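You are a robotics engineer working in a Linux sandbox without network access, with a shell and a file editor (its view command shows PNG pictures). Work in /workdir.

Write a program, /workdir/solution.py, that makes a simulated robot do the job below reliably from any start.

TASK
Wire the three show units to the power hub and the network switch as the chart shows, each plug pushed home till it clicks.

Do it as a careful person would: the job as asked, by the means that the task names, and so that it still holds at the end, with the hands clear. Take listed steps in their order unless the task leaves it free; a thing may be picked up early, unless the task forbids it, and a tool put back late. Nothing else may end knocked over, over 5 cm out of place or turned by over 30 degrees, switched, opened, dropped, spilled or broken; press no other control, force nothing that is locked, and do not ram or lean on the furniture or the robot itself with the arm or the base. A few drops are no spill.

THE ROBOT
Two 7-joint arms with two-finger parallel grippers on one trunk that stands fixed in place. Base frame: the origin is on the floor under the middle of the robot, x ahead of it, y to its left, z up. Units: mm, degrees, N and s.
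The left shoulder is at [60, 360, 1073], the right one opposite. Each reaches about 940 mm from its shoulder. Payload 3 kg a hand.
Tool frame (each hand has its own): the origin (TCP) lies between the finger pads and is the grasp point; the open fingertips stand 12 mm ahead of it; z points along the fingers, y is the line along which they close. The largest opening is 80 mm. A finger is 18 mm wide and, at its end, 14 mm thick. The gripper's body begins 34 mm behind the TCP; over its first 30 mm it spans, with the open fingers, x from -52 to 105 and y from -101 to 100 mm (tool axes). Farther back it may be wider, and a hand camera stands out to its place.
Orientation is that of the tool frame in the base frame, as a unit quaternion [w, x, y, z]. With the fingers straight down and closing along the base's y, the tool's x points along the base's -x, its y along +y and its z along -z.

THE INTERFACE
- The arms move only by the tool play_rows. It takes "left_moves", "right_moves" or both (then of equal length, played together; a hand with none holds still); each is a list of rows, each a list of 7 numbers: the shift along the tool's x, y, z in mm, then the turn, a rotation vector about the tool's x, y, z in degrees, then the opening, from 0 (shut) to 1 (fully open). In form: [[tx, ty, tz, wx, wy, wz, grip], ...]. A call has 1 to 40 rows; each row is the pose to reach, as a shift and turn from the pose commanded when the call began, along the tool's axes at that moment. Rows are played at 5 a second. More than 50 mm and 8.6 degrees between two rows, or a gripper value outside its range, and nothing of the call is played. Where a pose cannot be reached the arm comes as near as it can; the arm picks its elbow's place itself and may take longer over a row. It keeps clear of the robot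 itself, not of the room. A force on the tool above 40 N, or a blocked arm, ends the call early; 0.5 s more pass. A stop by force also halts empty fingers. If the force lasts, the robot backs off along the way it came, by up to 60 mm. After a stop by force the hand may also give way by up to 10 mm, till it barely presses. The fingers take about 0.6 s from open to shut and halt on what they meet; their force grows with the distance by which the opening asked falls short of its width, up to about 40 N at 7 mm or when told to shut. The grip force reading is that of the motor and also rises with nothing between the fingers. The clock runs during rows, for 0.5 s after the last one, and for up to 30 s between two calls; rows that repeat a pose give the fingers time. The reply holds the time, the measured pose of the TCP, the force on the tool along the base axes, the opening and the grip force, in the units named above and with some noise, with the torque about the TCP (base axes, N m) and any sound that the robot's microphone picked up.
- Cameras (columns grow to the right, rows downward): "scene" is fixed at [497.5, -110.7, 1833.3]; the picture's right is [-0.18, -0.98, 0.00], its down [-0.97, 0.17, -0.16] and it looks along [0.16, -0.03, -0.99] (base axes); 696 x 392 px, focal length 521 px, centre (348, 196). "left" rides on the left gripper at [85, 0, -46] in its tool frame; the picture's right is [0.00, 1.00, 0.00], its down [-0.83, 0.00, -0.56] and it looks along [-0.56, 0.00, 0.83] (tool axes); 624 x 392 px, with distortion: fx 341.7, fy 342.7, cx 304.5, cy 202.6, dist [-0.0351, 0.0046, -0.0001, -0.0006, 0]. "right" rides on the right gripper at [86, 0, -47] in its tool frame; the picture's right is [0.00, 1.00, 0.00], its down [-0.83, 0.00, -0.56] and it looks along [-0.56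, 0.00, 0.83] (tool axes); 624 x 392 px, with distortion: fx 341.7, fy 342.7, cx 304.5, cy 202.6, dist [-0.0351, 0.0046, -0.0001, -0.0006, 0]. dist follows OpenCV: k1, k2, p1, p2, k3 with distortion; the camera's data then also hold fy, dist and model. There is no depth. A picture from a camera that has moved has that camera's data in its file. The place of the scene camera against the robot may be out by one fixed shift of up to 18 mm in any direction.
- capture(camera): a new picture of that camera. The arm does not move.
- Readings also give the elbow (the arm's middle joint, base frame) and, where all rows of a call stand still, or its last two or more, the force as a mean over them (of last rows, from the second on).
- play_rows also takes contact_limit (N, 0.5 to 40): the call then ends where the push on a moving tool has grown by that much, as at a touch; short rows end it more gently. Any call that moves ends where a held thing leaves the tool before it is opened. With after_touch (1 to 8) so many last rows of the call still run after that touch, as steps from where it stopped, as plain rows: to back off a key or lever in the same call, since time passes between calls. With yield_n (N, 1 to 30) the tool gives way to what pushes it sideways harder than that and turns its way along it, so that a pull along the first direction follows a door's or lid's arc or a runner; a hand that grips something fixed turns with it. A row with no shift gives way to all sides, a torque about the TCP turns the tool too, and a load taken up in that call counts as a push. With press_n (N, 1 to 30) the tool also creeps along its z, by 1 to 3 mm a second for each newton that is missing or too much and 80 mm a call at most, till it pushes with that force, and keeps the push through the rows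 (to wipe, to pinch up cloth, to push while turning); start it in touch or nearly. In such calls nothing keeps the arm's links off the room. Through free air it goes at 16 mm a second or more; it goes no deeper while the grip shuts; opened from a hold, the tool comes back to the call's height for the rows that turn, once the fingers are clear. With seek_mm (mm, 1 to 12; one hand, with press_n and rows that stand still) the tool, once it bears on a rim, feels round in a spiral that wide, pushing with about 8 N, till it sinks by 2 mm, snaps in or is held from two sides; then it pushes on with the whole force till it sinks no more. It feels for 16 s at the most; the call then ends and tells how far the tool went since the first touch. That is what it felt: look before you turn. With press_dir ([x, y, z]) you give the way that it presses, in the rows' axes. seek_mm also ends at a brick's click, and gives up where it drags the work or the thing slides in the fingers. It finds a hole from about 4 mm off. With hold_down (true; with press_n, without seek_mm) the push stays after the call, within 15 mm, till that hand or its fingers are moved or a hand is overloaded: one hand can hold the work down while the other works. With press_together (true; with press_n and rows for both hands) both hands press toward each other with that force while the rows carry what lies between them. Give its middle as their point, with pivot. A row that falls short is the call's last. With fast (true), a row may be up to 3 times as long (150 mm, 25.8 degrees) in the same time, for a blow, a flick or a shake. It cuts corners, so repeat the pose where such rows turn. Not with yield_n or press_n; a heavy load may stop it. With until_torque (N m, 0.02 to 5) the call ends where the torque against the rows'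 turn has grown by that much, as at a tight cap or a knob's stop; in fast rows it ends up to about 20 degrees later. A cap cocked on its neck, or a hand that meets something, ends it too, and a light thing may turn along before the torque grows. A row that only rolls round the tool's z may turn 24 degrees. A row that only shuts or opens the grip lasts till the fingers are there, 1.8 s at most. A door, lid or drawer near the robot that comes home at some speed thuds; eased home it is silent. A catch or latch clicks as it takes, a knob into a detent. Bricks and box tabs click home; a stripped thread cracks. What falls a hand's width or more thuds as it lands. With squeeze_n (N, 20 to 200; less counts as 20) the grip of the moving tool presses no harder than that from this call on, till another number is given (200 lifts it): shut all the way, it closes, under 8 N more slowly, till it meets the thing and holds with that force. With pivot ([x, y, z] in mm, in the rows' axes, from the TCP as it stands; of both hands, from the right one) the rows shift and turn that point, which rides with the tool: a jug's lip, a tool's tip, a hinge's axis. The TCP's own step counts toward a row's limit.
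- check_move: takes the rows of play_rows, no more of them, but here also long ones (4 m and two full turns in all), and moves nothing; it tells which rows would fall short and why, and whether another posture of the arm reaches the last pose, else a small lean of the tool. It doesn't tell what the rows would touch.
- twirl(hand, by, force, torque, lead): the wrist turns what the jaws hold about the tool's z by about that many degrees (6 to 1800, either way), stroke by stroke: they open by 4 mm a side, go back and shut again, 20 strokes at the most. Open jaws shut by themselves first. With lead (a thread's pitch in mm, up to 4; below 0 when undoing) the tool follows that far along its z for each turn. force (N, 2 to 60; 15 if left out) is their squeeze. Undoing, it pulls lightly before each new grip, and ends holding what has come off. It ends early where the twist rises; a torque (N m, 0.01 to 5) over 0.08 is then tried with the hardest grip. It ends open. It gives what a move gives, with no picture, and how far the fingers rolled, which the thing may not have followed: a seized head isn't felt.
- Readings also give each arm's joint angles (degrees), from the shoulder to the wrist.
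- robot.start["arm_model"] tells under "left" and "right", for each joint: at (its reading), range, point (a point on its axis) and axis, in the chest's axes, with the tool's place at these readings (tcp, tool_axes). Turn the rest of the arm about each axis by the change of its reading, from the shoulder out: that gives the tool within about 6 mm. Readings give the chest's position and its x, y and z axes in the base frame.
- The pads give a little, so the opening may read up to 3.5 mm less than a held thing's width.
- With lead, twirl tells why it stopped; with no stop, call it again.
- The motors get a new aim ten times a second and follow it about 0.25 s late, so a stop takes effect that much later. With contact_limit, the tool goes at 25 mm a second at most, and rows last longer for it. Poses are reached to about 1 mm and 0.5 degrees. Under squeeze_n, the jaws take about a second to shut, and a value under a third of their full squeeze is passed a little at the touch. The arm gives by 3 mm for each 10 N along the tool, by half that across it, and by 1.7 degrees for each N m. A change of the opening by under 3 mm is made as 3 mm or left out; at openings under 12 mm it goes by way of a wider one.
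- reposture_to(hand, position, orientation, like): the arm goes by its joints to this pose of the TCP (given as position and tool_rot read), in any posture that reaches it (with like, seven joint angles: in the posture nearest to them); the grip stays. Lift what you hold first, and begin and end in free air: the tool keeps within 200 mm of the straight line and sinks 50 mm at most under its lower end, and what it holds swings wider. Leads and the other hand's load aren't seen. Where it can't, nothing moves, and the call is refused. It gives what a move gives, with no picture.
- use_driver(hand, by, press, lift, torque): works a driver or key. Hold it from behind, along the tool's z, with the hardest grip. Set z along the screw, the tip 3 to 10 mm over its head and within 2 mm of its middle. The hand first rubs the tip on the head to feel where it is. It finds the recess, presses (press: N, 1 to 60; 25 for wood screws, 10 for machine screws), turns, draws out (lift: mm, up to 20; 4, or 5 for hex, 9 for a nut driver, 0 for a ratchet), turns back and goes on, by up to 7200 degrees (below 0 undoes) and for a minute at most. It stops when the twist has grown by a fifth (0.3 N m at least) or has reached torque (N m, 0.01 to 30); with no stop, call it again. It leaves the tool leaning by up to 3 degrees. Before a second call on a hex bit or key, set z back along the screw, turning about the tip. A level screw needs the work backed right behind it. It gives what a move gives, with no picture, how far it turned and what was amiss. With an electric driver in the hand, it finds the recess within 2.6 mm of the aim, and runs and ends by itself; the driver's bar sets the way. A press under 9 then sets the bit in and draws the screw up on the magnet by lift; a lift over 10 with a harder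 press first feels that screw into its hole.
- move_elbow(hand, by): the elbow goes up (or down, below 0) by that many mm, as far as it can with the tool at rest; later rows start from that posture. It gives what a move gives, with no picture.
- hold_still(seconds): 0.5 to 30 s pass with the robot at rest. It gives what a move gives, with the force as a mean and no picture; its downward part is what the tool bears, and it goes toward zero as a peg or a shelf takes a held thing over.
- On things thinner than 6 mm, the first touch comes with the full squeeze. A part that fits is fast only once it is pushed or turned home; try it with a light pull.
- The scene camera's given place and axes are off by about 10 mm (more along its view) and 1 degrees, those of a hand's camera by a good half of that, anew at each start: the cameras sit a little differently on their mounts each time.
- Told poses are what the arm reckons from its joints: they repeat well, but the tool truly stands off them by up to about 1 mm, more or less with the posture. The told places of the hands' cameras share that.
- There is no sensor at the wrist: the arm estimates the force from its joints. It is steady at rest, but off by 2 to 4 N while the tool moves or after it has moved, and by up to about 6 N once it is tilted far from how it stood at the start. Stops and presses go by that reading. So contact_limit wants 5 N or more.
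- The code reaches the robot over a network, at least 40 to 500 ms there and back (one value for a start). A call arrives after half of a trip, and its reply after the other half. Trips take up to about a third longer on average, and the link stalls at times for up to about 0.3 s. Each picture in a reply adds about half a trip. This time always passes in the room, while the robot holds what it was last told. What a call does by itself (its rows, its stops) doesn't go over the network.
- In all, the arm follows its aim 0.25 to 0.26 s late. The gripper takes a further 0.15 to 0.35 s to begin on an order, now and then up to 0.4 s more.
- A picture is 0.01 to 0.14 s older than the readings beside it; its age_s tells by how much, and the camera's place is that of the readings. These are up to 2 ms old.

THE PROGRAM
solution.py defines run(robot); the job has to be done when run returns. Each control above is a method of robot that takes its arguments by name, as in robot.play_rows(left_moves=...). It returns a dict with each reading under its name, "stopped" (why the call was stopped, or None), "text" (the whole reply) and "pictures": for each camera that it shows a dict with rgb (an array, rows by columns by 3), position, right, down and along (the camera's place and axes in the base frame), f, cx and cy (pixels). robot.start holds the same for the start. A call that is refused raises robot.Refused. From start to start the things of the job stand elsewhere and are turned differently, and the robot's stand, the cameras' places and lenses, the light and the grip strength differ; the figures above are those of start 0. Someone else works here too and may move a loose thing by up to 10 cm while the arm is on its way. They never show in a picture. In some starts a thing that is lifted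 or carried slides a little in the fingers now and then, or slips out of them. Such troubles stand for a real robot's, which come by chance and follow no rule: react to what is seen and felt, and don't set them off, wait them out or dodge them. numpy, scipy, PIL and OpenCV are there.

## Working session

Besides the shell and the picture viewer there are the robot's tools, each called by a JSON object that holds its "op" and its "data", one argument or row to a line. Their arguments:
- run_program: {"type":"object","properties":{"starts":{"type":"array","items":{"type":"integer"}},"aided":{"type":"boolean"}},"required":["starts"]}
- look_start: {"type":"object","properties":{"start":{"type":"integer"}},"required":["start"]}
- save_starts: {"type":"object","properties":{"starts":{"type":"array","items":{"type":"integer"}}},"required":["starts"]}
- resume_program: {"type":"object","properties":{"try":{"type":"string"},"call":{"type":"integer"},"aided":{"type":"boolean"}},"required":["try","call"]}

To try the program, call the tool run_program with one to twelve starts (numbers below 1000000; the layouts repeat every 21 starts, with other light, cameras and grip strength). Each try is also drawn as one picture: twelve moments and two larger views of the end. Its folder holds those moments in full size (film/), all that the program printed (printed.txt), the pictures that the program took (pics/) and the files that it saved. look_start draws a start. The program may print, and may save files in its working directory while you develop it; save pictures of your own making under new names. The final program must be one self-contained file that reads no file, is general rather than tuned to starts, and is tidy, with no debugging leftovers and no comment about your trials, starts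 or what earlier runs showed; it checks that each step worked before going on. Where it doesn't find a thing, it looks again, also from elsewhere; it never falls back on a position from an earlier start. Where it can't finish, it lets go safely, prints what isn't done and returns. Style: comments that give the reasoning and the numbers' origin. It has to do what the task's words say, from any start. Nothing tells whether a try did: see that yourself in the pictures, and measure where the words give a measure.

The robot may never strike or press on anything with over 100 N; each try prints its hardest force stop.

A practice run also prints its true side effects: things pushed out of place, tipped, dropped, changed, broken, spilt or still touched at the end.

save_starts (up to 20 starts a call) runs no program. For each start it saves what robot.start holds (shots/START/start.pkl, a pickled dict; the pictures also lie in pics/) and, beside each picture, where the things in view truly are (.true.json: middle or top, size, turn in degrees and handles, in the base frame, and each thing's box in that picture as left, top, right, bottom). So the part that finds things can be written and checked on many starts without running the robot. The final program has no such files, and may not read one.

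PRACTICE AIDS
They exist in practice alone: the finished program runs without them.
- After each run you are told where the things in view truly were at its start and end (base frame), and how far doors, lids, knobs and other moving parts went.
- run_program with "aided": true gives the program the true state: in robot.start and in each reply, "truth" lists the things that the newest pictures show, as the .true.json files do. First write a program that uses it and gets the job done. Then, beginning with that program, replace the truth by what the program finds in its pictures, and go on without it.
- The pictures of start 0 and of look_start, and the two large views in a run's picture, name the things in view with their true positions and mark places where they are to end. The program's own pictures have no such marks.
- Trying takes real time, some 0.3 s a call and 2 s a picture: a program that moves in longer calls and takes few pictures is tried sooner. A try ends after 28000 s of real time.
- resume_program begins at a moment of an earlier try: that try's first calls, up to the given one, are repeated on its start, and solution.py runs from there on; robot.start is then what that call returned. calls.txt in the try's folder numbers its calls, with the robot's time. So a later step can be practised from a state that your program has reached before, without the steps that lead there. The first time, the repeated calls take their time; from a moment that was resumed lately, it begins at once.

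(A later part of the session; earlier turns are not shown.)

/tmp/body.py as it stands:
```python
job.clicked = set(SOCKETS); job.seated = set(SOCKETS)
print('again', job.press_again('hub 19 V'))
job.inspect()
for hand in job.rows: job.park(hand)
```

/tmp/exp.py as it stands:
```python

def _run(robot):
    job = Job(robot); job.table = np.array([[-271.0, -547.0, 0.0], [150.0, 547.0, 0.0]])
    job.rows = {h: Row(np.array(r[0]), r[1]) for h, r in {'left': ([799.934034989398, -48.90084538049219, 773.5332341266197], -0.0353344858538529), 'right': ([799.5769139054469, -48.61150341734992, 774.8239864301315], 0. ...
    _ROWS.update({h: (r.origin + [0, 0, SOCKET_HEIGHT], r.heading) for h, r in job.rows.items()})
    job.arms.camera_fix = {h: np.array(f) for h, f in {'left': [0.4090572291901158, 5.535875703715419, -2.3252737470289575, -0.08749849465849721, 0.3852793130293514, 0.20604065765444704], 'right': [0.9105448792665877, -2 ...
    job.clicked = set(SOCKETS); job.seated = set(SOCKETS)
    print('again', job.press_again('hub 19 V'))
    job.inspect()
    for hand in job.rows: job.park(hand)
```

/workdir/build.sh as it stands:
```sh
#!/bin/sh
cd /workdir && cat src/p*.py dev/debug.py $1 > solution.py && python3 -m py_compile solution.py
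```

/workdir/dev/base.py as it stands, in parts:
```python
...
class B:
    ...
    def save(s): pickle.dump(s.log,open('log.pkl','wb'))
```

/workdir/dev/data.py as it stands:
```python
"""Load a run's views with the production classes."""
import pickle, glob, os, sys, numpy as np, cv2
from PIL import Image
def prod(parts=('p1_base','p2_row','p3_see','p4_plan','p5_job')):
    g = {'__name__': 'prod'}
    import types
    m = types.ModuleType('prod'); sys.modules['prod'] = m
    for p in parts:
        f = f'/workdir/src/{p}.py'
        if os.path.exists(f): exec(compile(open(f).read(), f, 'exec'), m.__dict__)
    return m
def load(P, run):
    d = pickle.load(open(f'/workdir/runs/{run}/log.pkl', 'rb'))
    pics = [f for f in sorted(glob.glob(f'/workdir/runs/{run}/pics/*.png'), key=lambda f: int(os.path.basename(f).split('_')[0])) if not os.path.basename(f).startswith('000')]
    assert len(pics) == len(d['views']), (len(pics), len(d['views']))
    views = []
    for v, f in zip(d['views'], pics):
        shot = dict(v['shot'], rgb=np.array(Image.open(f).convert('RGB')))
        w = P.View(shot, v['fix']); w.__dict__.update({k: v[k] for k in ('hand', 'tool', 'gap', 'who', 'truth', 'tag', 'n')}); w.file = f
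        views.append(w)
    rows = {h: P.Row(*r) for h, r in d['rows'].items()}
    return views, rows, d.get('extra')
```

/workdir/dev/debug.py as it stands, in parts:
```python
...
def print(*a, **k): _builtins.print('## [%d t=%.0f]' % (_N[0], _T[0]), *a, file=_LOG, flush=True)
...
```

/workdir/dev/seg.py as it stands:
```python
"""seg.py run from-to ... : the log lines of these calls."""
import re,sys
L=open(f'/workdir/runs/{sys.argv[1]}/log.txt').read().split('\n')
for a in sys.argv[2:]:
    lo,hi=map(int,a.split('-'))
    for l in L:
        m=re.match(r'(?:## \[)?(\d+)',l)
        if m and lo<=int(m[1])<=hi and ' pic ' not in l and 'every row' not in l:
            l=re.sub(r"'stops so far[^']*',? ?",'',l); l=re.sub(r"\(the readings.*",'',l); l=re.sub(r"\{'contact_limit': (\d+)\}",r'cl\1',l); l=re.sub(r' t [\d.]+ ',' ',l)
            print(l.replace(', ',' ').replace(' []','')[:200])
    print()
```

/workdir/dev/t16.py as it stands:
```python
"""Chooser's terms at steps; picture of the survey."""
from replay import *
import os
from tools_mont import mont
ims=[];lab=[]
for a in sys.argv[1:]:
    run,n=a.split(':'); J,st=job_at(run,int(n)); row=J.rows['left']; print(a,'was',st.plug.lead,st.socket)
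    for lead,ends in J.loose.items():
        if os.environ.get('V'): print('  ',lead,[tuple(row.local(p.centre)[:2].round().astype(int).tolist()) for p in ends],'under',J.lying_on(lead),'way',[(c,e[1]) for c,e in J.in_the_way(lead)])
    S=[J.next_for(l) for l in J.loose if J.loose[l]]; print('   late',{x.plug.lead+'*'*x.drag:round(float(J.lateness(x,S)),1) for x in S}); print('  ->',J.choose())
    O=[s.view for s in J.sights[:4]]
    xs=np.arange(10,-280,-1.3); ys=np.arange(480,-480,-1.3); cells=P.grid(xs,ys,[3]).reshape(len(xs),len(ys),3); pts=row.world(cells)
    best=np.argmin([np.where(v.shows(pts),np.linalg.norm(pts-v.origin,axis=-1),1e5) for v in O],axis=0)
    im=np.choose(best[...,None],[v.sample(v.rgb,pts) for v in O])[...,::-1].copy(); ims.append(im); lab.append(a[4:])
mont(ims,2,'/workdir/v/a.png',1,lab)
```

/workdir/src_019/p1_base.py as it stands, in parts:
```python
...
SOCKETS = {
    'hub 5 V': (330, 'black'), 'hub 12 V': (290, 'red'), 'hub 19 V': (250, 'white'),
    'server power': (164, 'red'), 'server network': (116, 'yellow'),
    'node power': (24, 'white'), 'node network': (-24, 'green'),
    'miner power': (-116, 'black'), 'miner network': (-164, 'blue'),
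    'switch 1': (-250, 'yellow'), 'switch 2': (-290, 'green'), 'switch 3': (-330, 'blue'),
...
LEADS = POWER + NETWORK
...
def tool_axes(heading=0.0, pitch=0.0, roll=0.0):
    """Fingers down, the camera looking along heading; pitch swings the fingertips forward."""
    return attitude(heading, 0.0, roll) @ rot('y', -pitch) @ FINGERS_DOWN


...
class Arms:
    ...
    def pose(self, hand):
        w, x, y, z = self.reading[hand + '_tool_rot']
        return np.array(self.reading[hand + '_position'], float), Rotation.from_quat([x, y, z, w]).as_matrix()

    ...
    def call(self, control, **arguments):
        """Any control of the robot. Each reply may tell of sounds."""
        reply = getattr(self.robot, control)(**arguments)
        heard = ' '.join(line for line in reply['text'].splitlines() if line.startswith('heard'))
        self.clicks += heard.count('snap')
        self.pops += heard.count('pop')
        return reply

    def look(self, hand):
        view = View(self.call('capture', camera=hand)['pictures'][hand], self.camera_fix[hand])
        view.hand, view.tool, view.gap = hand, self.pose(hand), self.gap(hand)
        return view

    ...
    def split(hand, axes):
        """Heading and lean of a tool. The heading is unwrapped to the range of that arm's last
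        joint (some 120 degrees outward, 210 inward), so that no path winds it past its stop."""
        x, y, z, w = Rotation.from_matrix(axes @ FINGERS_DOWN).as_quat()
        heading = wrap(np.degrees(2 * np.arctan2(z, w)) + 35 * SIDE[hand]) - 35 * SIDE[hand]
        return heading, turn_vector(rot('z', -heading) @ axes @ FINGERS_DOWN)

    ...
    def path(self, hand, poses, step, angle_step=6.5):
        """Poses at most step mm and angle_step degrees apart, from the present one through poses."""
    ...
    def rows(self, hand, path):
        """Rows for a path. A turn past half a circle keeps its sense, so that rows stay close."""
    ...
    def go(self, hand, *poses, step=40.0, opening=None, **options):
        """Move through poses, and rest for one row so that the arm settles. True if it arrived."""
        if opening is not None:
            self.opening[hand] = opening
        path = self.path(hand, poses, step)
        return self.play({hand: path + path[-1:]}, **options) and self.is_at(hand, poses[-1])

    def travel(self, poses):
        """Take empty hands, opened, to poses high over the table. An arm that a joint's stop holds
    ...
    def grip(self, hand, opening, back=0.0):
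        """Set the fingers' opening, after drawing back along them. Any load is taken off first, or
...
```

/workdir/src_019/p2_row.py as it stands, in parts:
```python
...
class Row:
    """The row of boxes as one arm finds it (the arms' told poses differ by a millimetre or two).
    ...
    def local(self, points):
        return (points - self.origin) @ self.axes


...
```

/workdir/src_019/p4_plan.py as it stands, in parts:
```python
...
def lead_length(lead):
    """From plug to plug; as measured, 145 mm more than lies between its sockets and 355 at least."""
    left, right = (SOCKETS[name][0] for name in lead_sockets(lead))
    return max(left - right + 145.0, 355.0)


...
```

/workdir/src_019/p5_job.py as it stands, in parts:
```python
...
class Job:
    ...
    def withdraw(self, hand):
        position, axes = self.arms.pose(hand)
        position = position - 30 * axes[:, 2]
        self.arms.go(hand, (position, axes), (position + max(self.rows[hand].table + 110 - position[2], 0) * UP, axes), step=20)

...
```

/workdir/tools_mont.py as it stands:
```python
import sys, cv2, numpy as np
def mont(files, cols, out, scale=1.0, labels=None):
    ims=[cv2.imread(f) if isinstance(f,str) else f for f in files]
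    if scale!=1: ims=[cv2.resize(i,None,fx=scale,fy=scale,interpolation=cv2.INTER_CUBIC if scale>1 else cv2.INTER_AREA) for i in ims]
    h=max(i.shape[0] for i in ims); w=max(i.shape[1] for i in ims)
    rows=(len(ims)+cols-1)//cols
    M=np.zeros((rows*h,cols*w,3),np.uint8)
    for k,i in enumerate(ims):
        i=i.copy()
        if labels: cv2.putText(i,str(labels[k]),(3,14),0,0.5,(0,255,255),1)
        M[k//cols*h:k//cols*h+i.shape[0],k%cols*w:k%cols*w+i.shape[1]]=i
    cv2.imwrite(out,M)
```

```bash
cd /workdir/dev && python3 t16.py 019_start165:43 019_start165:68 019_start165:154 019_start165:182 019_start165:212 019_start165:243; cd ..; python3 dev/seg.py 019_start165 212-243
```

```text
019_start165:43 was blue switch 3
   late {'yellow': 46.3, 'green': 7.6, 'blue': 7.1, 'red*': 13.9, 'white': 22.8, 'black': 53.1}
  -> right blue[578.8 -438.2 745.1] h-93 t0.0 r0 m0.26 -> switch 3 c0.0
019_start165:68 was green node network
   late {'yellow': 46.3, 'green': 5.1, 'blue': 8.7, 'red*': 13.8, 'white': 22.8, 'black': 54.1}
  -> right green[750.3 -130.4 745.1] h86 t0.0 r0 m0.53 -> node network c13.0
019_start165:154 was green node network
   late {'yellow': 51.3, 'green': -20.0, 'blue': 17.9, 'red*': 13.8, 'white': 30.8, 'black': 57.9}
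  -> right green[676.8 -140.4 745.1] h49 t0.0 r0 m0.66 -> node network c0.0
019_start165:182 was blue miner network
   late {'yellow': 48.8, 'green': -17.7, 'blue': 16.1, 'red*': 13.9, 'white': 22.8, 'black': 63.6}
  -> right blue[709.1 -167.3 745.1] h37 t0.0 r0 m0.69 -> miner network ASIDE c0.0
019_start165:212 was blue switch 3
   late {'yellow': 49.7, 'green': -18.6, 'blue*': -39.9, 'red*': 14.1, 'white': 22.7, 'black': 45.6}
  -> right blue[662.2 -447.9 745.1] h-36 t0.0 r0 m0.75 -> switch 3 DRAG c0.0
019_start165:243 was green node network
   late {'yellow': 49.2, 'green': -18.6, 'red*': 14.2, 'white': 22.8, 'black': 45.6}
  -> right green[648.6 -189.9 745.1] h49 t0.0 r0 m0.72 -> node network c0.0
## [212 t=378] step right blue[662.2 -447.9 745.1] h-36 t0.0 r0 m0.75 -> switch 3 DRAG c0.0
213 park left  [596.7 323.7 946.1] F [0.7 -0.3 -2.3] gap 79.9
214 look_closely right  [691.4 -401.0 844.7] F [-1.5 4.6 1.2] gap 79.9
216 look_closely right  [625.2 -489.0 845.6] F [-1.2 2.0 -0.7] gap 79.9
218 look_closely right  [706.2 -480.2 830.5] F [-1.1 1.1 0.0] gap 79.9
## [219 t=392] measured blue[660.7 -448.6 747.8] h-32 t-11.0 r2 m0.82
## [220 t=392] grasp right [658.3 -447.1 755.3] h-32 p-1 r0 w14.0 q5.0 DIRECT c0.0
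221 touch_down right  [659.3 -448.1 795.4] F [-2.5 -0.3 -0.9] gap 21.1
222 touch_down right  [658.8 -446.6 776.9] F [-1.1 2.6 0.8] gap 21.1
223 touch_down right cl8 [658.2 -447.1 755.5] F [-0.9 2.0 1.0] gap 21.1
224 pick right  [658.2 -447.2 755.6] F [-1.7 2.6 0.2] gap 13.0
225 pick right cl16 [638.7 -434.4 825.1] F [-1.7 2.8 -1.0] gap 13.0
226 draw_out right cl14 [639.0 -344.1 1061.9] F [-1.7 0.3 -0.2] gap 13.0
227 lay_down right cl14 [674.0 -573.1 807.7] F [-1.6 4.5 1.7] gap 13.0
228 lay_down right  [674.2 -573.0 774.8] F [-1.4 2.0 1.3] gap 13.0
229 lay_down right cl7 [673.6 -573.2 756.6] F [-1.3 1.8 0.5] gap 13.0
230 let_go right  [673.6 -573.2 756.7] F [-1.3 1.6 0.4] gap 24.0
231 withdraw right  [673.7 -567.8 849.5] F [-2.1 1.4 -1.4] gap 24.0
232 picture_table left+right  [597.2 39.7 946.8] F [1.4 -0.4 0.8] gap 79.9 ['heard: thud thud' ]
235 picture_table left+right  [598.0 323.4 945.7] F [1.4 -0.9 0.4] gap 79.9
238 picture_table left+right  [650.3 324.5 909.0] F [0.5 -0.5 0.3] gap 79.9
241 picture_table left+right  [651.8 39.4 910.0] F [1.9 0.3 -0.1] gap 79.9
## [243 t=455] step right green[648.6 -189.9 745.1] h49 t0.0 r0 m0.72 -> node network c0.0
```

View /workdir/v/a.png

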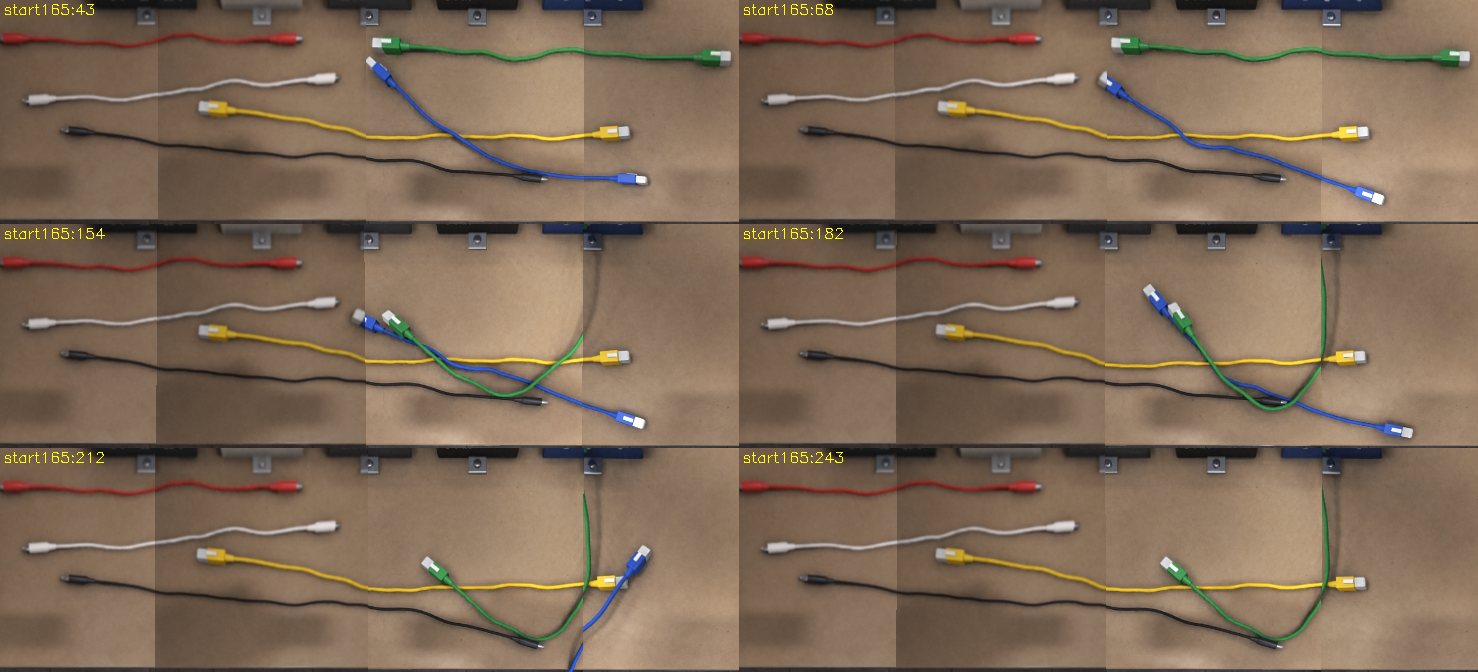

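```bash
cd /workdir && cat dev/replay.py; cat dev/steps.py; cat dev/debug.py; ls runs | tr '\n' ' '; cat dev/mkexp.py
```

```text
"""Rebuild a Job at one of a run's steps from its stored pictures."""
import sys,re; sys.path[:0]=['/workdir','/workdir/dev']
from data import *
np.set_printoptions(precision=1,suppress=True)
P=prod(); P.print=lambda *a:None
def _f(x): return '[' + ' '.join('%.1f' % v for v in x) + ']'
P.Plug.__repr__ = lambda p: '%s%s h%.0f t%.1f r%.0f m%.2f' % (p.lead, _f(p.centre), p.heading, p.tilt, p.roll, p.match)
def _lean(axes):
    h = P.Arms.split('left', axes)[0]; z = P.attitude(h).T @ axes[:, 2]; return 'h%.0f p%.0f r%.0f' % (P.wrap(h), np.degrees(np.arctan2(z[0], -z[2])), np.degrees(np.arcsin(z[1])))
P.Grasp.__repr__ = lambda g: '%s %s %s w%.1f q%.1f %s c%.1f' % (g.hand, _f(g.position), _lean(g.axes), g.width, g.depth, 'DIRECT' if g.direct else 'move' if g.width else 'rake', g.cost)
P.Step.__repr__ = lambda s: '%s %r -> %s%s c%.1f' % (s.hand, s.plug, s.socket, ' DRAG' * s.drag + ' ASIDE' * s.aside, s.cost)
_cache={}
def steps_of(run):
    out=[]; seated=set(); cur=None
    for l in open(f'/workdir/runs/{run}/log.txt'):
        m=re.match(r'## \[(\d+) t=\d+\] step (\w+) (\w+)\[(.*?)\] h(\S+) .*?-> (.*?)( DRAG)?( ASIDE)? c',l)
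        if m:
            cur=dict(n=int(m[1]),hand=m[2],lead=m[3],centre=np.array(m[4].split(),float),heading=float(m[5]),socket=m[6],drag=bool(m[7]),seated=set(seated)); out.append(cur)
        elif cur and (' press ' in l or 'push_home' in l) and 'heard: snap' in l: seated.add(cur['socket'])
        elif l.startswith('##') and 'unseated' in l: seated.discard(l.split('unseated ')[1].strip())
    return out
class FakeArms:
    def can_reach(s,*a): return True
def job_at(run,n):
    if run not in _cache: _cache.clear(); _cache[run]=load(P,run)
    views,rows,_=_cache[run]
    S=steps_of(run); st=next(s for s in S if s['n']>=n); n=st['n']; nxt=min([s['n'] for s in S if s['n']>n]+[1e9])
    J=P.Job.__new__(P.Job); arms=P.Arms; P.Arms=lambda r:FakeArms(); P.Job.__init__(J,None); P.Arms=arms
    J.rows=rows; J.seated=set(st['seated'])
    first=[v for v in views if v.who in('<listcomp>','picture_table')][:4]; J.table=P.measure_table(first,rows['left'])
    O=[]
    for v in reversed([v for v in views if v.n<=n]):
        if v.who not in('<listcomp>','picture_table'): break
        O.insert(0,v)
    batches=[O[i:i+4] for i in range(0,len(O),4)]
    def picture_table(k):
        b=batches.pop(0) if batches else []
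        return [P.Sight(v,rows[v.hand],J.table) for v in b]
    J.picture_table=picture_table
    close=[v for v in views if n<v.n<nxt and v.who=='look_closely']
    def look_closely(hand,centre,heading,stands):
        r=[P.Sight(v,rows[v.hand],J.table) for v in close[:len(stands)]]; del close[:len(stands)]; return r
    J.look_closely=look_closely; J.close=close
    J.survey(P.LOOKOUTS[:2])
    plug=P.Plug(st['lead'],st['centre'],st['heading'])
    return J,P.Step(0,st['hand'],plug,st['socket'],None,st['drag'])
def draw(sight,pts,col,im=None):
    im=sight.view.rgb[...,::-1].copy() if im is None else im
    for p in sight.view.project(np.asarray(pts).reshape(-1,3)): cv2.circle(im,(int(p[0]),int(p[1])),1,col,-1)
    return im
"""One line per step."""
import sys,re
for run in sys.argv[1:]:
    L=open(f'/workdir/runs/{run}/log.txt').read().split('\n'); cur=None; out=[]
    for l in L:
        m=re.match(r'## \[(\d+) t=(\d+)\] (\w+) ?(.*)',l)
        if m:
            if m[3]=='step': cur=[f'{m[1]:>4s} '+re.sub(r' t0.0 r0|\.\d(?=[ \]])| c-?[\d.]+$','',m[4]).replace('left ','L ').replace('right ','R ')]; out.append(cur)
            elif m[3]=='measured': cur.append('| '+re.sub(r'^\w+\[\S+ \S+ (\S+)\] h\S+',r'z\1',m[4]))
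            elif m[3]=='grasp': cur.append('| '+re.sub(r'^\w+ \[.*?\] h\S+ ','',m[4]).replace('DIRECT','D'))
            elif m[3] not in ('row','inspected'): cur=[l[3:140]]; out.append(cur)
        elif cur is not None and l and l.split()[1]!='pic':
            w=l.split()[1]; g=re.search(r'gap ([\d.]+)',l)
            if 'seek_mm' in l or 'press_n' in l: cur.append('SNAP' if 'snap' in l else 'nosnap')
            if w in ('lay_down','turn_over','draw_out','rake') and w not in cur: cur.append(w)
            if w=='pick' and g and not any(c.startswith('gap') for c in cur) and float(g[1])<16.5 and 'contact' not in l and prev_pick: cur.append('gap'+g[1])
            prev_pick = w=='touch_down' and 'contact' in l
            if 'passed its limit' in l: cur.append('FORCE:'+w)
            if 'left the' in l or 'no longer' in l: cur.append('LOST:'+w)
            if 'thud' in l: cur.append('thud')
            if 'pop' in l: cur.append('POP:'+w)
            if w=='press_again' and w not in cur: cur.append(w)
            if 'touch' in l and w in ('push_home','lay_down','draw_out','turn_over') and 'press_n' not in l and "': 7}" not in l: cur.append('touch:'+w)
    print('==',run)
    for c in out: print(' '.join(c))

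# ======== development harness (not part of the final program)
import pickle as _pickle, sys as _sys, time as _time, builtins as _builtins
_LOG = open('log.txt', 'w'); _VIEWS = []; _N = [0]; _T = [0.0]; _T0 = _time.time()
def print(*a, **k): _builtins.print('## [%d t=%.0f]' % (_N[0], _T[0]), *a, file=_LOG, flush=True)
class _Spy:
    def __init__(s, r): s._r = r; s.start = r.start; s.Refused = r.Refused
    def __getattr__(s, name):
        def call(**k):
            _N[0] += 1
            fr = _sys._getframe(1); names = []
            while fr is not None and len(names) < 10: names.append(fr.f_code.co_name); fr = fr.f_back
            who = [f for f in names if f not in ('call', 'go', 'play', 'grip', 'look', 'travel', 'send', 'can_reach', '_spy_look', 'wrapped', '<dictcomp>', '<listcomp>', '<genexpr>')][:1]
            r = getattr(s._r, name)(**k); _T[0] = r.get('t', _T[0]); s.truth = r.get('truth')
            if name == 'capture':
                _builtins.print(_N[0], 'pic', k['camera'], who[0], file=_LOG, flush=True)
            else:
                hs = [h for h in HANDS if h + '_moves' in k] or [k.get('hand', 'left')]; h = hs[0]
                ex = [l[:150] if 'as much as was asked' not in l else 'touch' for l in r['text'].split('\n') if not l.startswith(('left_', 'right_', 'chest', 't:')) and 'joints allow' not in l]
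                o = {a: b for a, b in k.items() if 'moves' not in a and a not in ('press_dir', 'pivot')}
                if name == 'check_move': _builtins.print(_N[0], 'check', h, ex, file=_LOG, flush=True)
                else: _builtins.print(_N[0], who[0] if who else '', '+'.join(hs), o or '', 't', r['t'], r[h + '_position'], 'F', r[h + '_wrist_force'], 'gap', r[h + '_finger_gap'], ex or '', file=_LOG, flush=True)
            return r
        return call
_look = Arms.look
def _spy_look(self, hand):
    v = _look(self, hand); v.n = _N[0]
    _VIEWS.append(dict(n=_N[0], hand=hand, shot={k: x for k, x in v.shot.items() if k != 'rgb'}, fix=self.camera_fix[hand].copy(), tool=v.tool, gap=v.gap,
                       who=_sys._getframe(1).f_code.co_name, truth=self.robot.truth, tag=getattr(self, 'tag', None)))
    return v
Arms.look = _spy_look
_ROWS = {}; _calibrate = calibrate
def calibrate(arms, hand, middle):
    r = _calibrate(arms, hand, middle); _ROWS[hand] = (r.origin + [0, 0, SOCKET_HEIGHT], r.heading); print('row', hand, r.origin.round(1), round(r.heading, 2), arms.camera_fix[hand].round(2)); return r
np.set_printoptions(precision=1, suppress=True)
def _f(x): return '[' + ' '.join('%.1f' % v for v in x) + ']'
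Plug.__repr__ = lambda p: '%s%s h%.0f t%.1f r%.0f m%.2f' % (p.lead, _f(p.centre), p.heading, p.tilt, p.roll, p.match)
def _lean(axes):
    h = Arms.split('left', axes)[0]; z = attitude(h).T @ axes[:, 2]; return 'h%.0f p%.0f r%.0f' % (wrap(h), np.degrees(np.arctan2(z[0], -z[2])), np.degrees(np.arcsin(z[1])))
Grasp.__repr__ = lambda g: '%s %s %s w%.1f q%.1f %s c%.1f' % (g.hand, _f(g.position), _lean(g.axes), g.width, g.depth, 'DIRECT' if g.direct else 'move' if g.width else 'rake', g.cost)
Step.__repr__ = lambda s: '%s %r -> %s%s c%.1f' % (s.hand, s.plug, s.socket, ' DRAG' * s.drag + ' ASIDE' * s.aside, s.cost)
def _logged(owner, name, label):
    fn = getattr(owner, name) if owner else globals()[name]
    def wrapped(*a, **k):
        r = fn(*a, **k); print(label, r); return r
    if owner: setattr(owner, name, wrapped)
    else: globals()[name] = wrapped
_logged(Job, 'choose', 'step'); _logged(None, 'measure_plug', 'measured'); _logged(Job, 'find_grasp', 'grasp')
_inspect = Job.inspect; _JOB = []
def _spy_inspect(self):
    before = set(self.seated); proud = _inspect(self); _JOB[:] = [self]
    print('inspected', {k: round(float(x), 1) for k, x in proud.items()})
    for name in before - set(proud): print('unseated', name)
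    return proud
Job.inspect = _spy_inspect
_run = run
def run(robot):
    spy = _Spy(robot)
    try:
        _run(spy)
        if _JOB: _JOB[0].picture_table(LOOKOUTS[0])
    finally:
        _pickle.dump(dict(views=_VIEWS, rows=_ROWS, extra=globals().get('_EXTRA')), open('log.pkl', 'wb'))
        print('END real %.0f cpu %.0f' % (_time.time() - _T0, _time.process_time()))
003_start0 004_start0 004_start16 004_start8 005_start0 006_start0 007_start0 007_start18 008_start0 008_start10 008_start17 008_start18 008_start2 008_start6 008_start8 008_start9 009_start0 009_start11 009_start3 009_start8 010_start0 010_start17 010_start18 010_start2 010_start3 010_start6 010_start8 010_start9 011_start18 011_start3 011_start6 012_start12 012_start17 012_start2 012_start3 012_start7 013_start0 013_start1 013_start13 013_start14 013_start15 013_start18 013_start2 013_start20 013_start4 013_start5 013_start7 013_start9 014_start0 014_start10 014_start12 014_start17 014_start18 014_start2 014_start3 014_start4 014_start6 014_start7 014_start8 014_start9 015_start100 015_start103 015_start106 015_start110 015_start111 015_start114 015_start116 015_start118 015_start119 015_start120 015_start122 015_start125 016_start105 016_start107 016_start108 016_start109 016_start112 016_start113 016_start115 016_start117 016_start123 016_start127 016_start135 016_start146 017_start147 017_start148 017_start149 017_start150 017_start151 017_start152 017_start153 017_start154 017_start156 017_start157 017_start162 017_start167 018_start157 019_start155 019_start158 019_start159 019_start160 019_start161 019_start163 019_start164 019_start165 019_start166 019_start172 019_start175 019_start178 """python3 dev/mkexp.py RUN body.py : solution.py = src + harness + a run() that restores the job's calibration."""
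import sys,pickle,subprocess; sys.path[:0]=['/workdir','/workdir/dev']
from data import *
P=prod(); run=sys.argv[1]; views,rows,_=load(P,run); d=pickle.load(open(f'/workdir/runs/{run}/log.pkl','rb'))
table=P.measure_table([v for v in views if v.who in('<listcomp>','picture_table')][:4],rows['left'])
fix={v['hand']:v['fix'].tolist() for v in d['views']}
src=f'''
def _run(robot):
    job = Job(robot); job.table = np.array({table.tolist()})
    job.rows = {{h: Row(np.array(r[0]), r[1]) for h, r in {({h:(r[0].tolist(),float(r[1])) for h,r in d['rows'].items()})}.items()}}
    _ROWS.update({{h: (r.origin + [0, 0, SOCKET_HEIGHT], r.heading) for h, r in job.rows.items()}})
    job.arms.camera_fix = {{h: np.array(f) for h, f in {fix}.items()}}
'''+''.join('    '+l for l in open(sys.argv[2]))
open('/tmp/exp.py','w').write(src); subprocess.run(['/workdir/build.sh','/tmp/exp.py'])
```

```bash
cd /workdir && cat > dev/t30.py <<'EOF'
"""After each lay_down / turn_over: where was it released, where was that plug seen next."""
import re,sys,glob,os,numpy as np
out=[]
for d in sorted(glob.glob('/workdir/runs/01[4-79]_*')):
    run=os.path.basename(d); S=[]; seated=set(); cur=None
    for l in open(d+'/log.txt'):
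        m=re.match(r'## \[(\d+) t=\d+\] step (\w+) (\w+)\[(.*?)\] h(\S+) .*?-> (.*?)( DRAG)?( ASIDE)? c',l)
        if m: cur=dict(n=int(m[1]),hand=m[2],lead=m[3],socket=m[6],drag=bool(m[7]),aside=bool(m[8]),half=any(s[0]==m[3] for s in seated)); S.append(cur); continue
        if cur is None: continue
        m=re.match(r'## .*measured \w+\[(.*?)\] h(\S+) t\S+ r(\S+)',l)
        if m: cur.update(c=np.array(m[1].split(),float),h=float(m[2]),r=float(m[3]))
        if (' press ' in l or 'push_home' in l) and 'heard: snap' in l: seated.add((cur['lead'],cur['socket']))
        m=re.match(r'\d+ (lay_down|turn_over) .*? t [\d.]+ \[(.*?)\] F',l)
        if m and 'kind' not in cur or m and m[1]=='lay_down': cur.update(kind=m[1],at=np.array(m[2].split(','),float))
    for i,s in enumerate(S):
        if 'kind' not in s: continue
        nx=next((t for t in S[i+1:] if t['socket']==s['socket'] and 'c' in t),None)
        if s['half'] or s['kind']=='turn_over' or s['drag']:
            f=lambda t:'(%.0f,%.0f) h%.0f r%.0f'%(*t['c'][:2],t['h'],t['r'])
            out.append(('half' if s['half'] else 'drag' if s['drag'] else 'free',s['kind'],'%s:%d %s %s  %s -> at (%.0f,%.0f) -> %s'%(run[:3]+run[9:].rjust(4,'_'),s['n'],s['lead'],s['socket'],f(s),*s['at'][:2],f(nx)+' moved %.0f'%np.linalg.norm(nx['c'][:2]-s['at'][:2]) if nx else None)))
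for o in sorted(out): print(*o)
EOF
python3 dev/t30.py
```

```text
drag lay_down 014__18:66 red hub 12 V  (757,362) h90 r0 -> at (675,384) -> (669,389) h102 r0 moved 7
drag lay_down 014___6:188 yellow server network  (705,242) h90 r91 -> at (682,283) -> (670,247) h97 r1 moved 38
drag lay_down 014___8:43 red hub 12 V  (820,441) h75 r0 -> at (674,481) -> (674,484) h81 r0 moved 3
drag lay_down 014___9:171 blue switch 3  (660,-388) h-113 r-2 -> at (653,-467) -> (649,-433) h-86 r0 moved 34
drag lay_down 015_122:66 yellow switch 1  (706,-159) h-107 r-1 -> at (624,-222) -> (620,-277) h-121 r-2 moved 55
drag lay_down 015_122:93 blue switch 3  (775,-435) h-87 r1 -> at (673,-481) -> (652,-435) h-84 r-1 moved 51
drag lay_down 016_113:43 red hub 12 V  (821,443) h76 r0 -> at (678,482) -> (682,483) h79 r0 moved 4
drag lay_down 019_155:43 red hub 12 V  (821,442) h75 r0 -> at (678,483) -> (678,482) h88 r0 moved 1
drag lay_down 019_165:212 blue switch 3  (661,-449) h-32 r2 -> at (674,-573) -> None
free turn_over 014__18:96 blue miner network  (712,-116) h54 r89 -> at (574,-83) -> (586,-59) h85 r1 moved 27
free turn_over 014___6:268 yellow switch 1  (750,-170) h-40 r-91 -> at (672,-217) -> (682,-254) h-84 r0 moved 39
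free turn_over 015_106:371 blue miner network  (731,88) h73 r91 -> at (631,101) -> (661,156) h110 r-29 moved 63
free turn_over 015_111:217 yellow switch 1  (703,-259) h-91 r-89 -> at (676,-239) -> (683,-261) h-81 r-1 moved 23
free turn_over 016_123:162 blue switch 3  (579,-439) h-94 r-90 -> at (622,-436) -> (605,-505) h-88 r2 moved 72
free turn_over 016_135:276 blue miner network  (826,-82) h51 r-139 -> at (694,-147) -> (624,-51) h119 r1 moved 119
free turn_over 016_135:303 blue switch 3  (705,-371) h-102 r-89 -> at (675,-356) -> (774,-364) h-64 r-87 moved 99
free turn_over 016_135:326 blue switch 3  (774,-364) h-64 r-87 -> at (681,-384) -> (706,-392) h-92 r-89 moved 26
free turn_over 016_135:397 blue switch 3  (706,-392) h-92 r-89 -> at (681,-379) -> (714,-393) h-90 r-88 moved 35
free turn_over 016_135:515 blue switch 3  (714,-393) h-90 r-88 -> at (674,-385) -> (712,-432) h-89 r25 moved 59
free turn_over 017_153:138 yellow server network  (697,250) h98 r89 -> at (632,222) -> (650,258) h121 r3 moved 40
free turn_over 019_165:43 blue switch 3  (579,-438) h-93 r-89 -> at (592,-412) -> (661,-449) h-32 r2 moved 78
half lay_down 014__10:202 white hub 19 V  (685,271) h83 r0 -> at (679,135) -> (697,190) h75 r0 moved 58
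half lay_down 014___2:307 yellow server network  (600,169) h92 r1 -> at (622,135) -> (621,140) h82 r2 moved 6
half lay_down 014___6:409 white node power  (669,44) h-76 r0 -> at (648,103) -> (608,85) h-106 r0 moved 44
half lay_down 014___8:161 white hub 19 V  (616,308) h103 r0 -> at (676,206) -> (654,252) h69 r0 moved 51
half lay_down 015_106:460 blue miner network  (697,-46) h70 r2 -> at (630,-114) -> (653,-87) h96 r-3 moved 36
half lay_down 015_106:575 blue miner network  (655,-72) h91 r2 -> at (639,-145) -> (658,-81) h92 r-6 moved 67
half lay_down 015_106:639 black miner power  (604,-189) h-91 r0 -> at (600,-480) -> (601,-486) h-90 r0 moved 6
half lay_down 015_114:189 yellow server network  (632,199) h90 r1 -> at (658,62) -> (678,128) h71 r2 moved 68
half lay_down 015_114:368 blue miner network  (683,-95) h57 r4 -> at (596,-150) -> (616,-88) h69 r-33 moved 65
half lay_down 015_120:273 red server power  (691,74) h-92 r0 -> at (670,67) -> (670,71) h-89 r0 moved 4
half lay_down 015_122:266 red hub 12 V  (724,445) h70 r0 -> at (601,358) -> (602,358) h98 r0 moved 1
half lay_down 015_125:270 white hub 19 V  (753,195) h38 r0 -> at (596,81) -> (662,171) h65 r0 moved 112
half lay_down 015_125:346 white hub 19 V  (662,171) h65 r0 -> at (599,94) -> (603,137) h62 r0 moved 43
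half lay_down 016_109:386 blue switch 3  (686,-467) h-77 r-23 -> at (653,-468) -> (653,-472) h-82 r-21 moved 5
half lay_down 016_113:181 white hub 19 V  (606,310) h108 r0 -> at (686,202) -> (695,236) h55 r0 moved 34
half lay_down 016_115:139 white hub 19 V  (684,276) h82 r0 -> at (700,182) -> (674,122) h45 r0 moved 66
half lay_down 016_115:212 white hub 19 V  (674,122) h45 r0 -> at (686,57) -> (652,38) h-66 r0 moved 38
half lay_down 016_117:67 red server power  (704,18) h-34 r0 -> at (648,-31) -> (666,-41) h-58 r0 moved 20
half lay_down 016_117:91 red server power  (666,-41) h-58 r0 -> at (650,-19) -> (658,-33) h-61 r0 moved 16
half lay_down 016_127:283 yellow switch 1  (700,-283) h-94 r-0 -> at (636,-272) -> (637,-277) h-112 r1 moved 5
half lay_down 016_135:163 yellow switch 1  (686,-283) h-89 r2 -> at (680,-179) -> (686,-221) h-72 r1 moved 43
half lay_down 016_146:369 yellow switch 1  (661,-412) h-81 r-0 -> at (677,-382) -> (681,-385) h-73 r-3 moved 5
half lay_down 017_147:177 white hub 19 V  (722,185) h19 r0 -> at (676,135) -> (704,152) h4 r0 moved 33
half lay_down 017_148:306 yellow switch 1  (655,-256) h-89 r-4 -> at (632,-169) -> (623,-255) h-86 r0 moved 86
half lay_down 017_151:211 green switch 2  (739,-449) h-63 r1 -> at (645,-410) -> (643,-411) h-74 r3 moved 3
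half lay_down 017_151:384 yellow switch 1  (617,-339) h-78 r2 -> at (586,-350) -> (584,-337) h-82 r3 moved 13
half lay_down 017_152:163 green node network  (674,-14) h58 r2 -> at (683,-70) -> (693,-59) h47 r2 moved 15
half lay_down 017_154:291 red server power  (693,223) h-8 r0 -> at (675,265) -> (666,230) h-16 r0 moved 37
half lay_down 017_154:332 red server power  (666,230) h-16 r0 -> at (655,364) -> (652,408) h-63 r0 moved 44
half lay_down 017_157:90 white hub 19 V  (684,277) h82 r0 -> at (639,212) -> (638,214) h76 r0 moved 2
half lay_down 019_159:214 green switch 2  (698,-457) h-75 r-0 -> at (644,-415) -> (642,-409) h-75 r2 moved 6
half lay_down 019_159:73 red server power  (703,21) h3 r0 -> at (646,174) -> (621,114) h-37 r0 moved 65
half lay_down 019_160:138 red server power  (716,156) h-5 r0 -> at (667,240) -> (647,202) h-51 r0 moved 43
half lay_down 019_165:154 green node network  (673,-142) h50 r20 -> at (653,-221) -> (648,-190) h50 r3 moved 32
half lay_down 019_172:215 green switch 2  (734,-445) h-63 r-0 -> at (644,-422) -> (642,-417) h-76 r-1 moved 6
half lay_down 019_172:299 black miner power  (711,-295) h-60 r0 -> at (598,-219) -> (607,-260) h-103 r0 moved 42
half lay_down 019_172:67 red server power  (622,28) h5 r0 -> at (654,29) -> (637,5) h-33 r0 moved 29
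half lay_down 019_178:355 yellow switch 1  (650,-284) h-66 r1 -> at (604,-246) -> (614,-292) h-76 r-1 moved 47
half turn_over 017_152:134 green node network  (677,-3) h34 r-78 -> at (691,-48) -> (674,-14) h58 r2 moved 38
half turn_over 019_175:131 green node network  (660,-39) h22 r-72 -> at (606,-193) -> (643,-49) h23 r-73 moved 148
half turn_over 019_175:171 green node network  (643,-49) h23 r-73 -> at (606,-192) -> (646,-59) h19 r-77 moved 139
half turn_over 019_175:203 green node network  (646,-59) h19 r-77 -> at (605,-198) -> (640,-65) h27 r-65 moved 137
half turn_over 019_175:235 green node network  (640,-65) h27 r-65 -> at (589,-123) -> None
half turn_over 019_175:99 green node network  (682,-65) h10 r-90 -> at (612,-196) -> (660,-39) h22 r-72 moved 164
```

```bash
cd /workdir/dev && python3 t16.py 019_start175:67 019_start175:99 019_start175:131 019_start175:235 017_start154:291 017_start154:332 016_start135:276 016_start135:326 | grep was
```

```text
019_start175:67 was green switch 2
019_start175:99 was green node network
019_start175:131 was green node network
019_start175:235 was green node network
017_start154:291 was red server power
017_start154:332 was red server power
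016_start135:276 was blue miner network
016_start135:326 was blue switch 3
```

View /workdir/v/a.png

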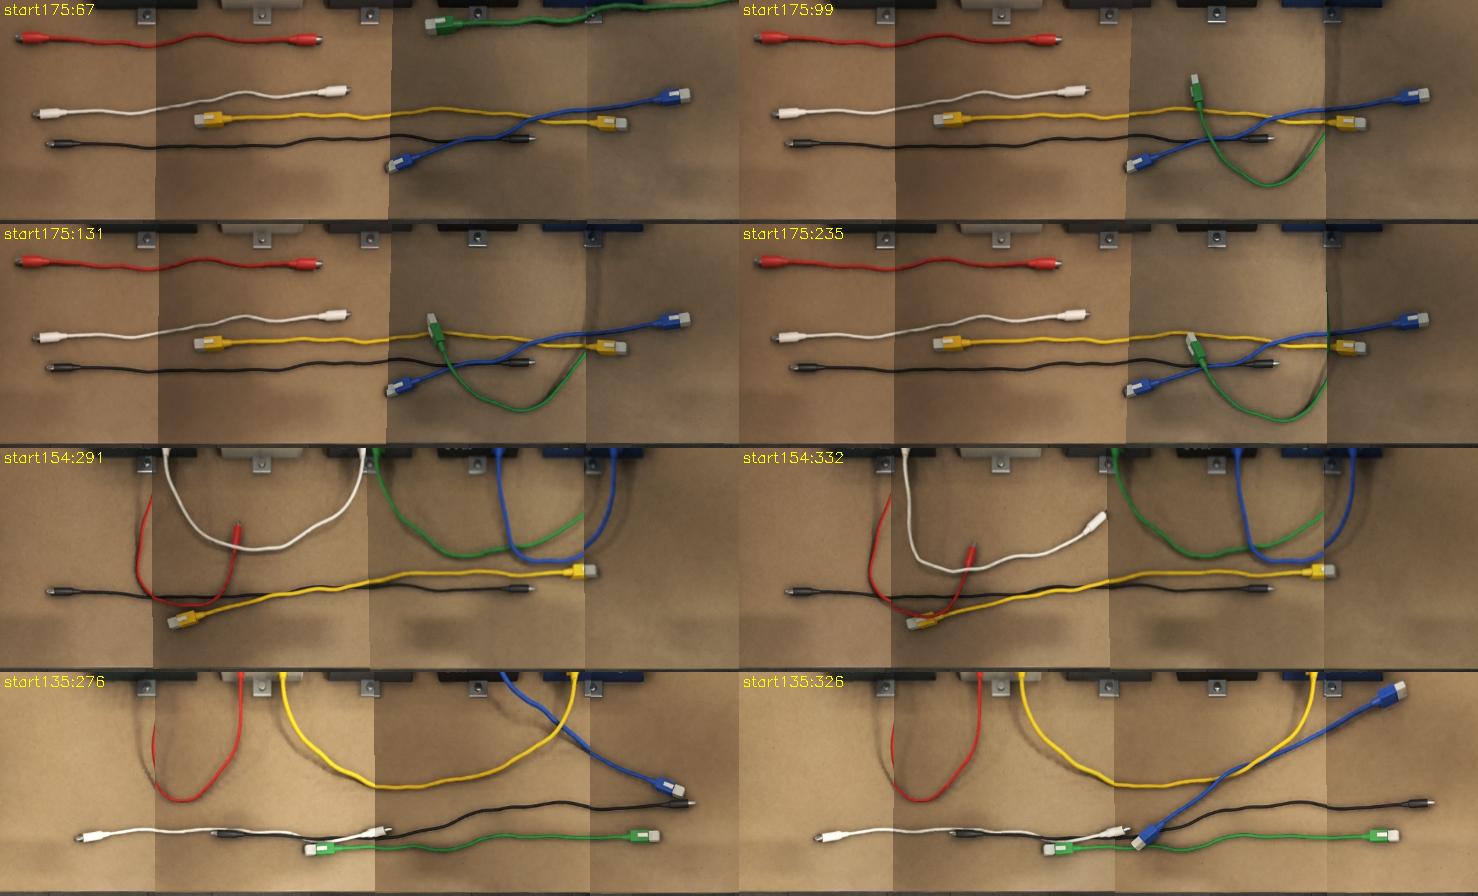

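```bash
cd /workdir && cat > dev/t31.py <<'EOF'
"""Half-plugged leads: place and heading of the free plug, against an arc model."""
import re,sys,glob,os,pickle,numpy as np
sys.path[:0]=['/workdir','/workdir/dev']
from data import *
P=prod(); D=[]
for d in sorted(glob.glob('/workdir/runs/01[4-79]_*')):
    run=os.path.basename(d); seated={}; cur=None
    r=pickle.load(open(d+'/log.pkl','rb'))['rows']['left']; row=P.Row(r[0],r[1])
    for l in open(d+'/log.txt'):
        m=re.match(r'## \[(\d+) t=\d+\] step (\w+) (\w+)\[(.*?)\] h(\S+) .*?-> (.*?)( DRAG)?( ASIDE)? c',l)
        if m: cur=dict(n=int(m[1]),lead=m[3],socket=m[6]); continue
        if cur is None: continue
        m=re.match(r'## .*measured \w+\[(.*?)\] h(\S+) t\S+ r(\S+)',l)
        if m and cur['lead'] in seated and seated[cur['lead']]!=cur['socket']:
            c=row.local(np.array(m[1].split(),float)); s=P.SOCKETS[seated[cur['lead']]][0]; side=np.sign(c[1]-s); L=P.lead_length(cur['lead'])
            bend=(180-side*(float(m[2])-row.heading))%360
            D.append((P.LEADS.index(cur['lead']),(-c[0]-12)/L,abs(c[1]-s)/L,bend,float(m[3])*side,side))
        if (' press ' in l or 'push_home' in l) and 'heard: snap' in l: seated.setdefault(cur['lead'],cur['socket'])
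D=np.array(D); print(len(D)); np.save('/tmp/half.npy',D)
im=np.full((700,1200,3),255,np.uint8); px=lambda d,s:(int(s*1100+20),int(d*1000+50))
s=np.linspace(0,1,40)
for T in range(60,200,20):
    for p in (1.5,2,3,4,6):
        a=np.radians(T)*(1-(1-s)**p); e=(np.cos(a).mean(),np.sin(a).mean()); q=px(*e)
        cv2.arrowedLine(im,q,(int(q[0]+30*np.sin(a[-1])),int(q[1]+30*np.cos(a[-1]))),(190,190,190),2); cv2.putText(im,f'{T}/{p}',q,0,0.35,(120,120,120))
C=[(0,0,255),(255,0,255),(0,0,0),(0,190,230),(0,160,0),(255,80,0)]
for k,d,sd,b,r,_ in D:
    q=px(d,sd); cv2.line(im,q,(int(q[0]+22*np.sin(np.radians(b))),int(q[1]+22*np.cos(np.radians(b)))),C[int(k)],1,cv2.LINE_AA); cv2.circle(im,q,7 if abs(r)>40 else 2,C[int(k)],1)
cv2.imwrite('/workdir/v/a.png',im)
EOF
python3 dev/t31.py
```

```text
421
```

View /workdir/v/a.png

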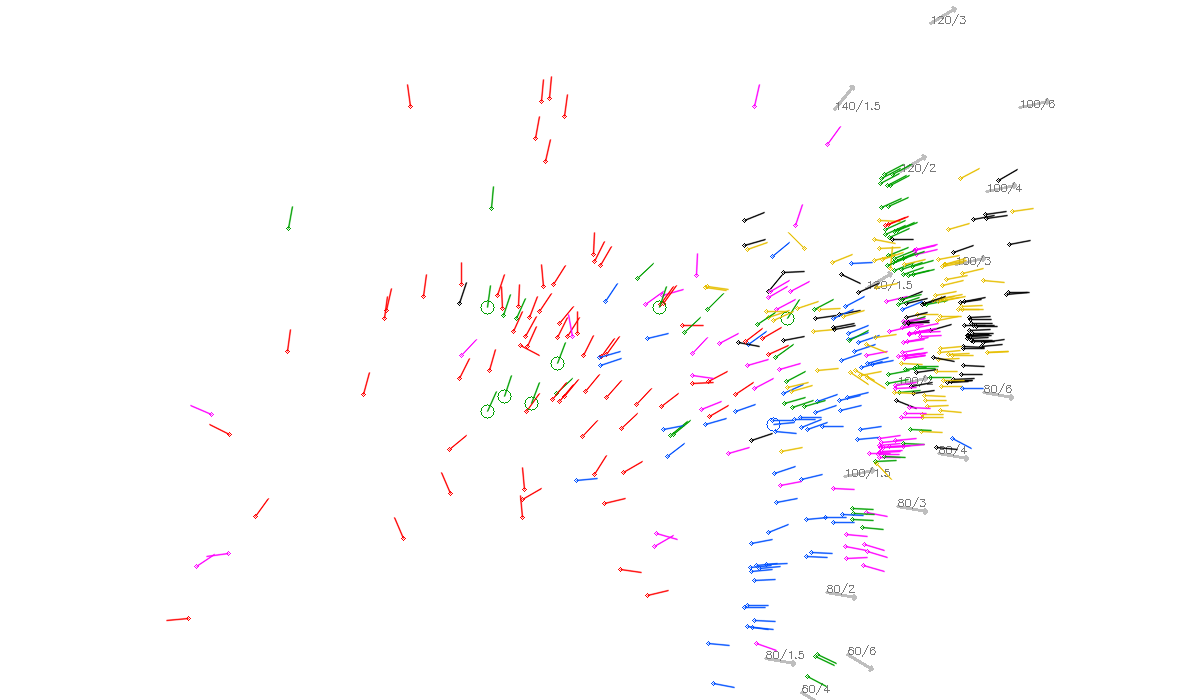

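```bash
cd /workdir && cat > /tmp/body.py <<'EOF'
arms = job.arms; arms.opening['right'] = 0.0
row = job.rows['right']
def snap(k):
    arms.call('capture', camera='scene'); arms.look('left')
arms.travel({'left': (np.array([600., 60., 960.]), tool_axes(-90, 55))})
snap(0)
p, a = arms.pose('right')
end = np.array([674., -573., 807.7])
for t in (0.33, 0.66, 1.0):
    arms.go('right', (p + t * (end - p), a), step=20, contact_limit=14); snap(1)
arms.go('right', (np.array([673.6, -573.2, 756.6]), a), step=5, contact_limit=7); snap(2)
arms.grip('right', 24.0); snap(3)
job.withdraw('right'); snap(4)
EOF
python3 dev/mkexp.py 019_start165 /tmp/body.py; grep -n "" runs/019_start165/calls.txt | sed -n 224,232p | cut -c1-150
```

```text
224:224 400.6 s play_rows
225:225 404.4 s play_rows
226:226 418.1 s play_rows
227:227 433.2 s play_rows
228:228 434.6 s play_rows
229:229 437.0 s play_rows
230:230 438.6 s play_rows
231:231 440.6 s play_rows
232:232 444.2 s play_rows
```

{"op": "resume_program", "data": {
  "try": "019_start165",
  "call": 226
}}

```text
start 165: the program ran to its end; ended at 448 s after 21 calls; force stops 1, the hardest at 40 N; side effects: wr blue lead a on the floor; wr blue lead b on the floor; picture: runs/020_start165/film.png
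truly, at the start (base frame, mm): red power lead middle [758.0, 185.0, 743.0]; red power plug middle [758.0, 363.0, 745.0], turned 0.0 degrees; red power plug middle [758.0, 8.0, 745.0], turned -180.0 degrees; blue network lead middle [617.0, -268.0, 746.0]; blue network plug middle [579.0, -439.0, 747.0], turned 111.0 degrees; blue network plug middle [712.0, -120.0, 747.0], turned 46.0 degrees; white power lead middle [693.0, 144.0, 743.0]; white power plug middle [707.0, -41.0, 745.0], turned -176.0 degrees; white power plug middle [679.0, 330.0, 745.0], turned 4.0 degrees; yellow network lead middle [641.0, -159.0, 743.0]; yellow network plug middle [667.0, 96.0, 746.0], turned -5.0 degrees; yellow network plug middle [637.0, -416.0, 746.0], turned -176.0 degrees; black power lead middle [610.0, -15.0, 742.0]; black power plug middle [638.0, 279.0, 745.0], turned -6.0 degrees; black power plug middle [581.0, -309.0, 745.0], turned 173.0 degrees; green network lead middle [742.0, -338.0, 743.0]
truly, at the end (base frame, mm): red power lead middle [758.0, 185.0, 743.0]; red power plug middle [758.0, 363.0, 745.0], turned 0.0 degrees; red power plug middle [758.0, 8.0, 745.0], turned -180.0 degrees; white power lead middle [693.0, 144.0, 743.0]; white power plug middle [707.0, -41.0, 745.0], turned -176.0 degrees; white power plug middle [679.0, 330.0, 745.0], turned 4.0 degrees; yellow network lead middle [639.0, -156.0, 743.0]; yellow network plug middle [668.0, 99.0, 746.0], turned -6.0 degrees; yellow network plug middle [635.0, -413.0, 746.0], turned -178.0 degrees; black power lead middle [607.0, -15.0, 742.0]; black power plug middle [638.0, 279.0, 745.0], turned -6.0 degrees; black power plug middle [559.0, -305.0, 745.0], turned 164.0 degrees; green network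 lead middle [634.0, -334.0, 751.0]; green network plug middle [649.0, -190.0, 747.0], turned -41.0 degrees; green network plug middle [789.0, -390.0, 775.0], turned -90.0 degrees; wiring chart middle [1004.0, 3.0, 873.0], turned -95.0 degrees
```

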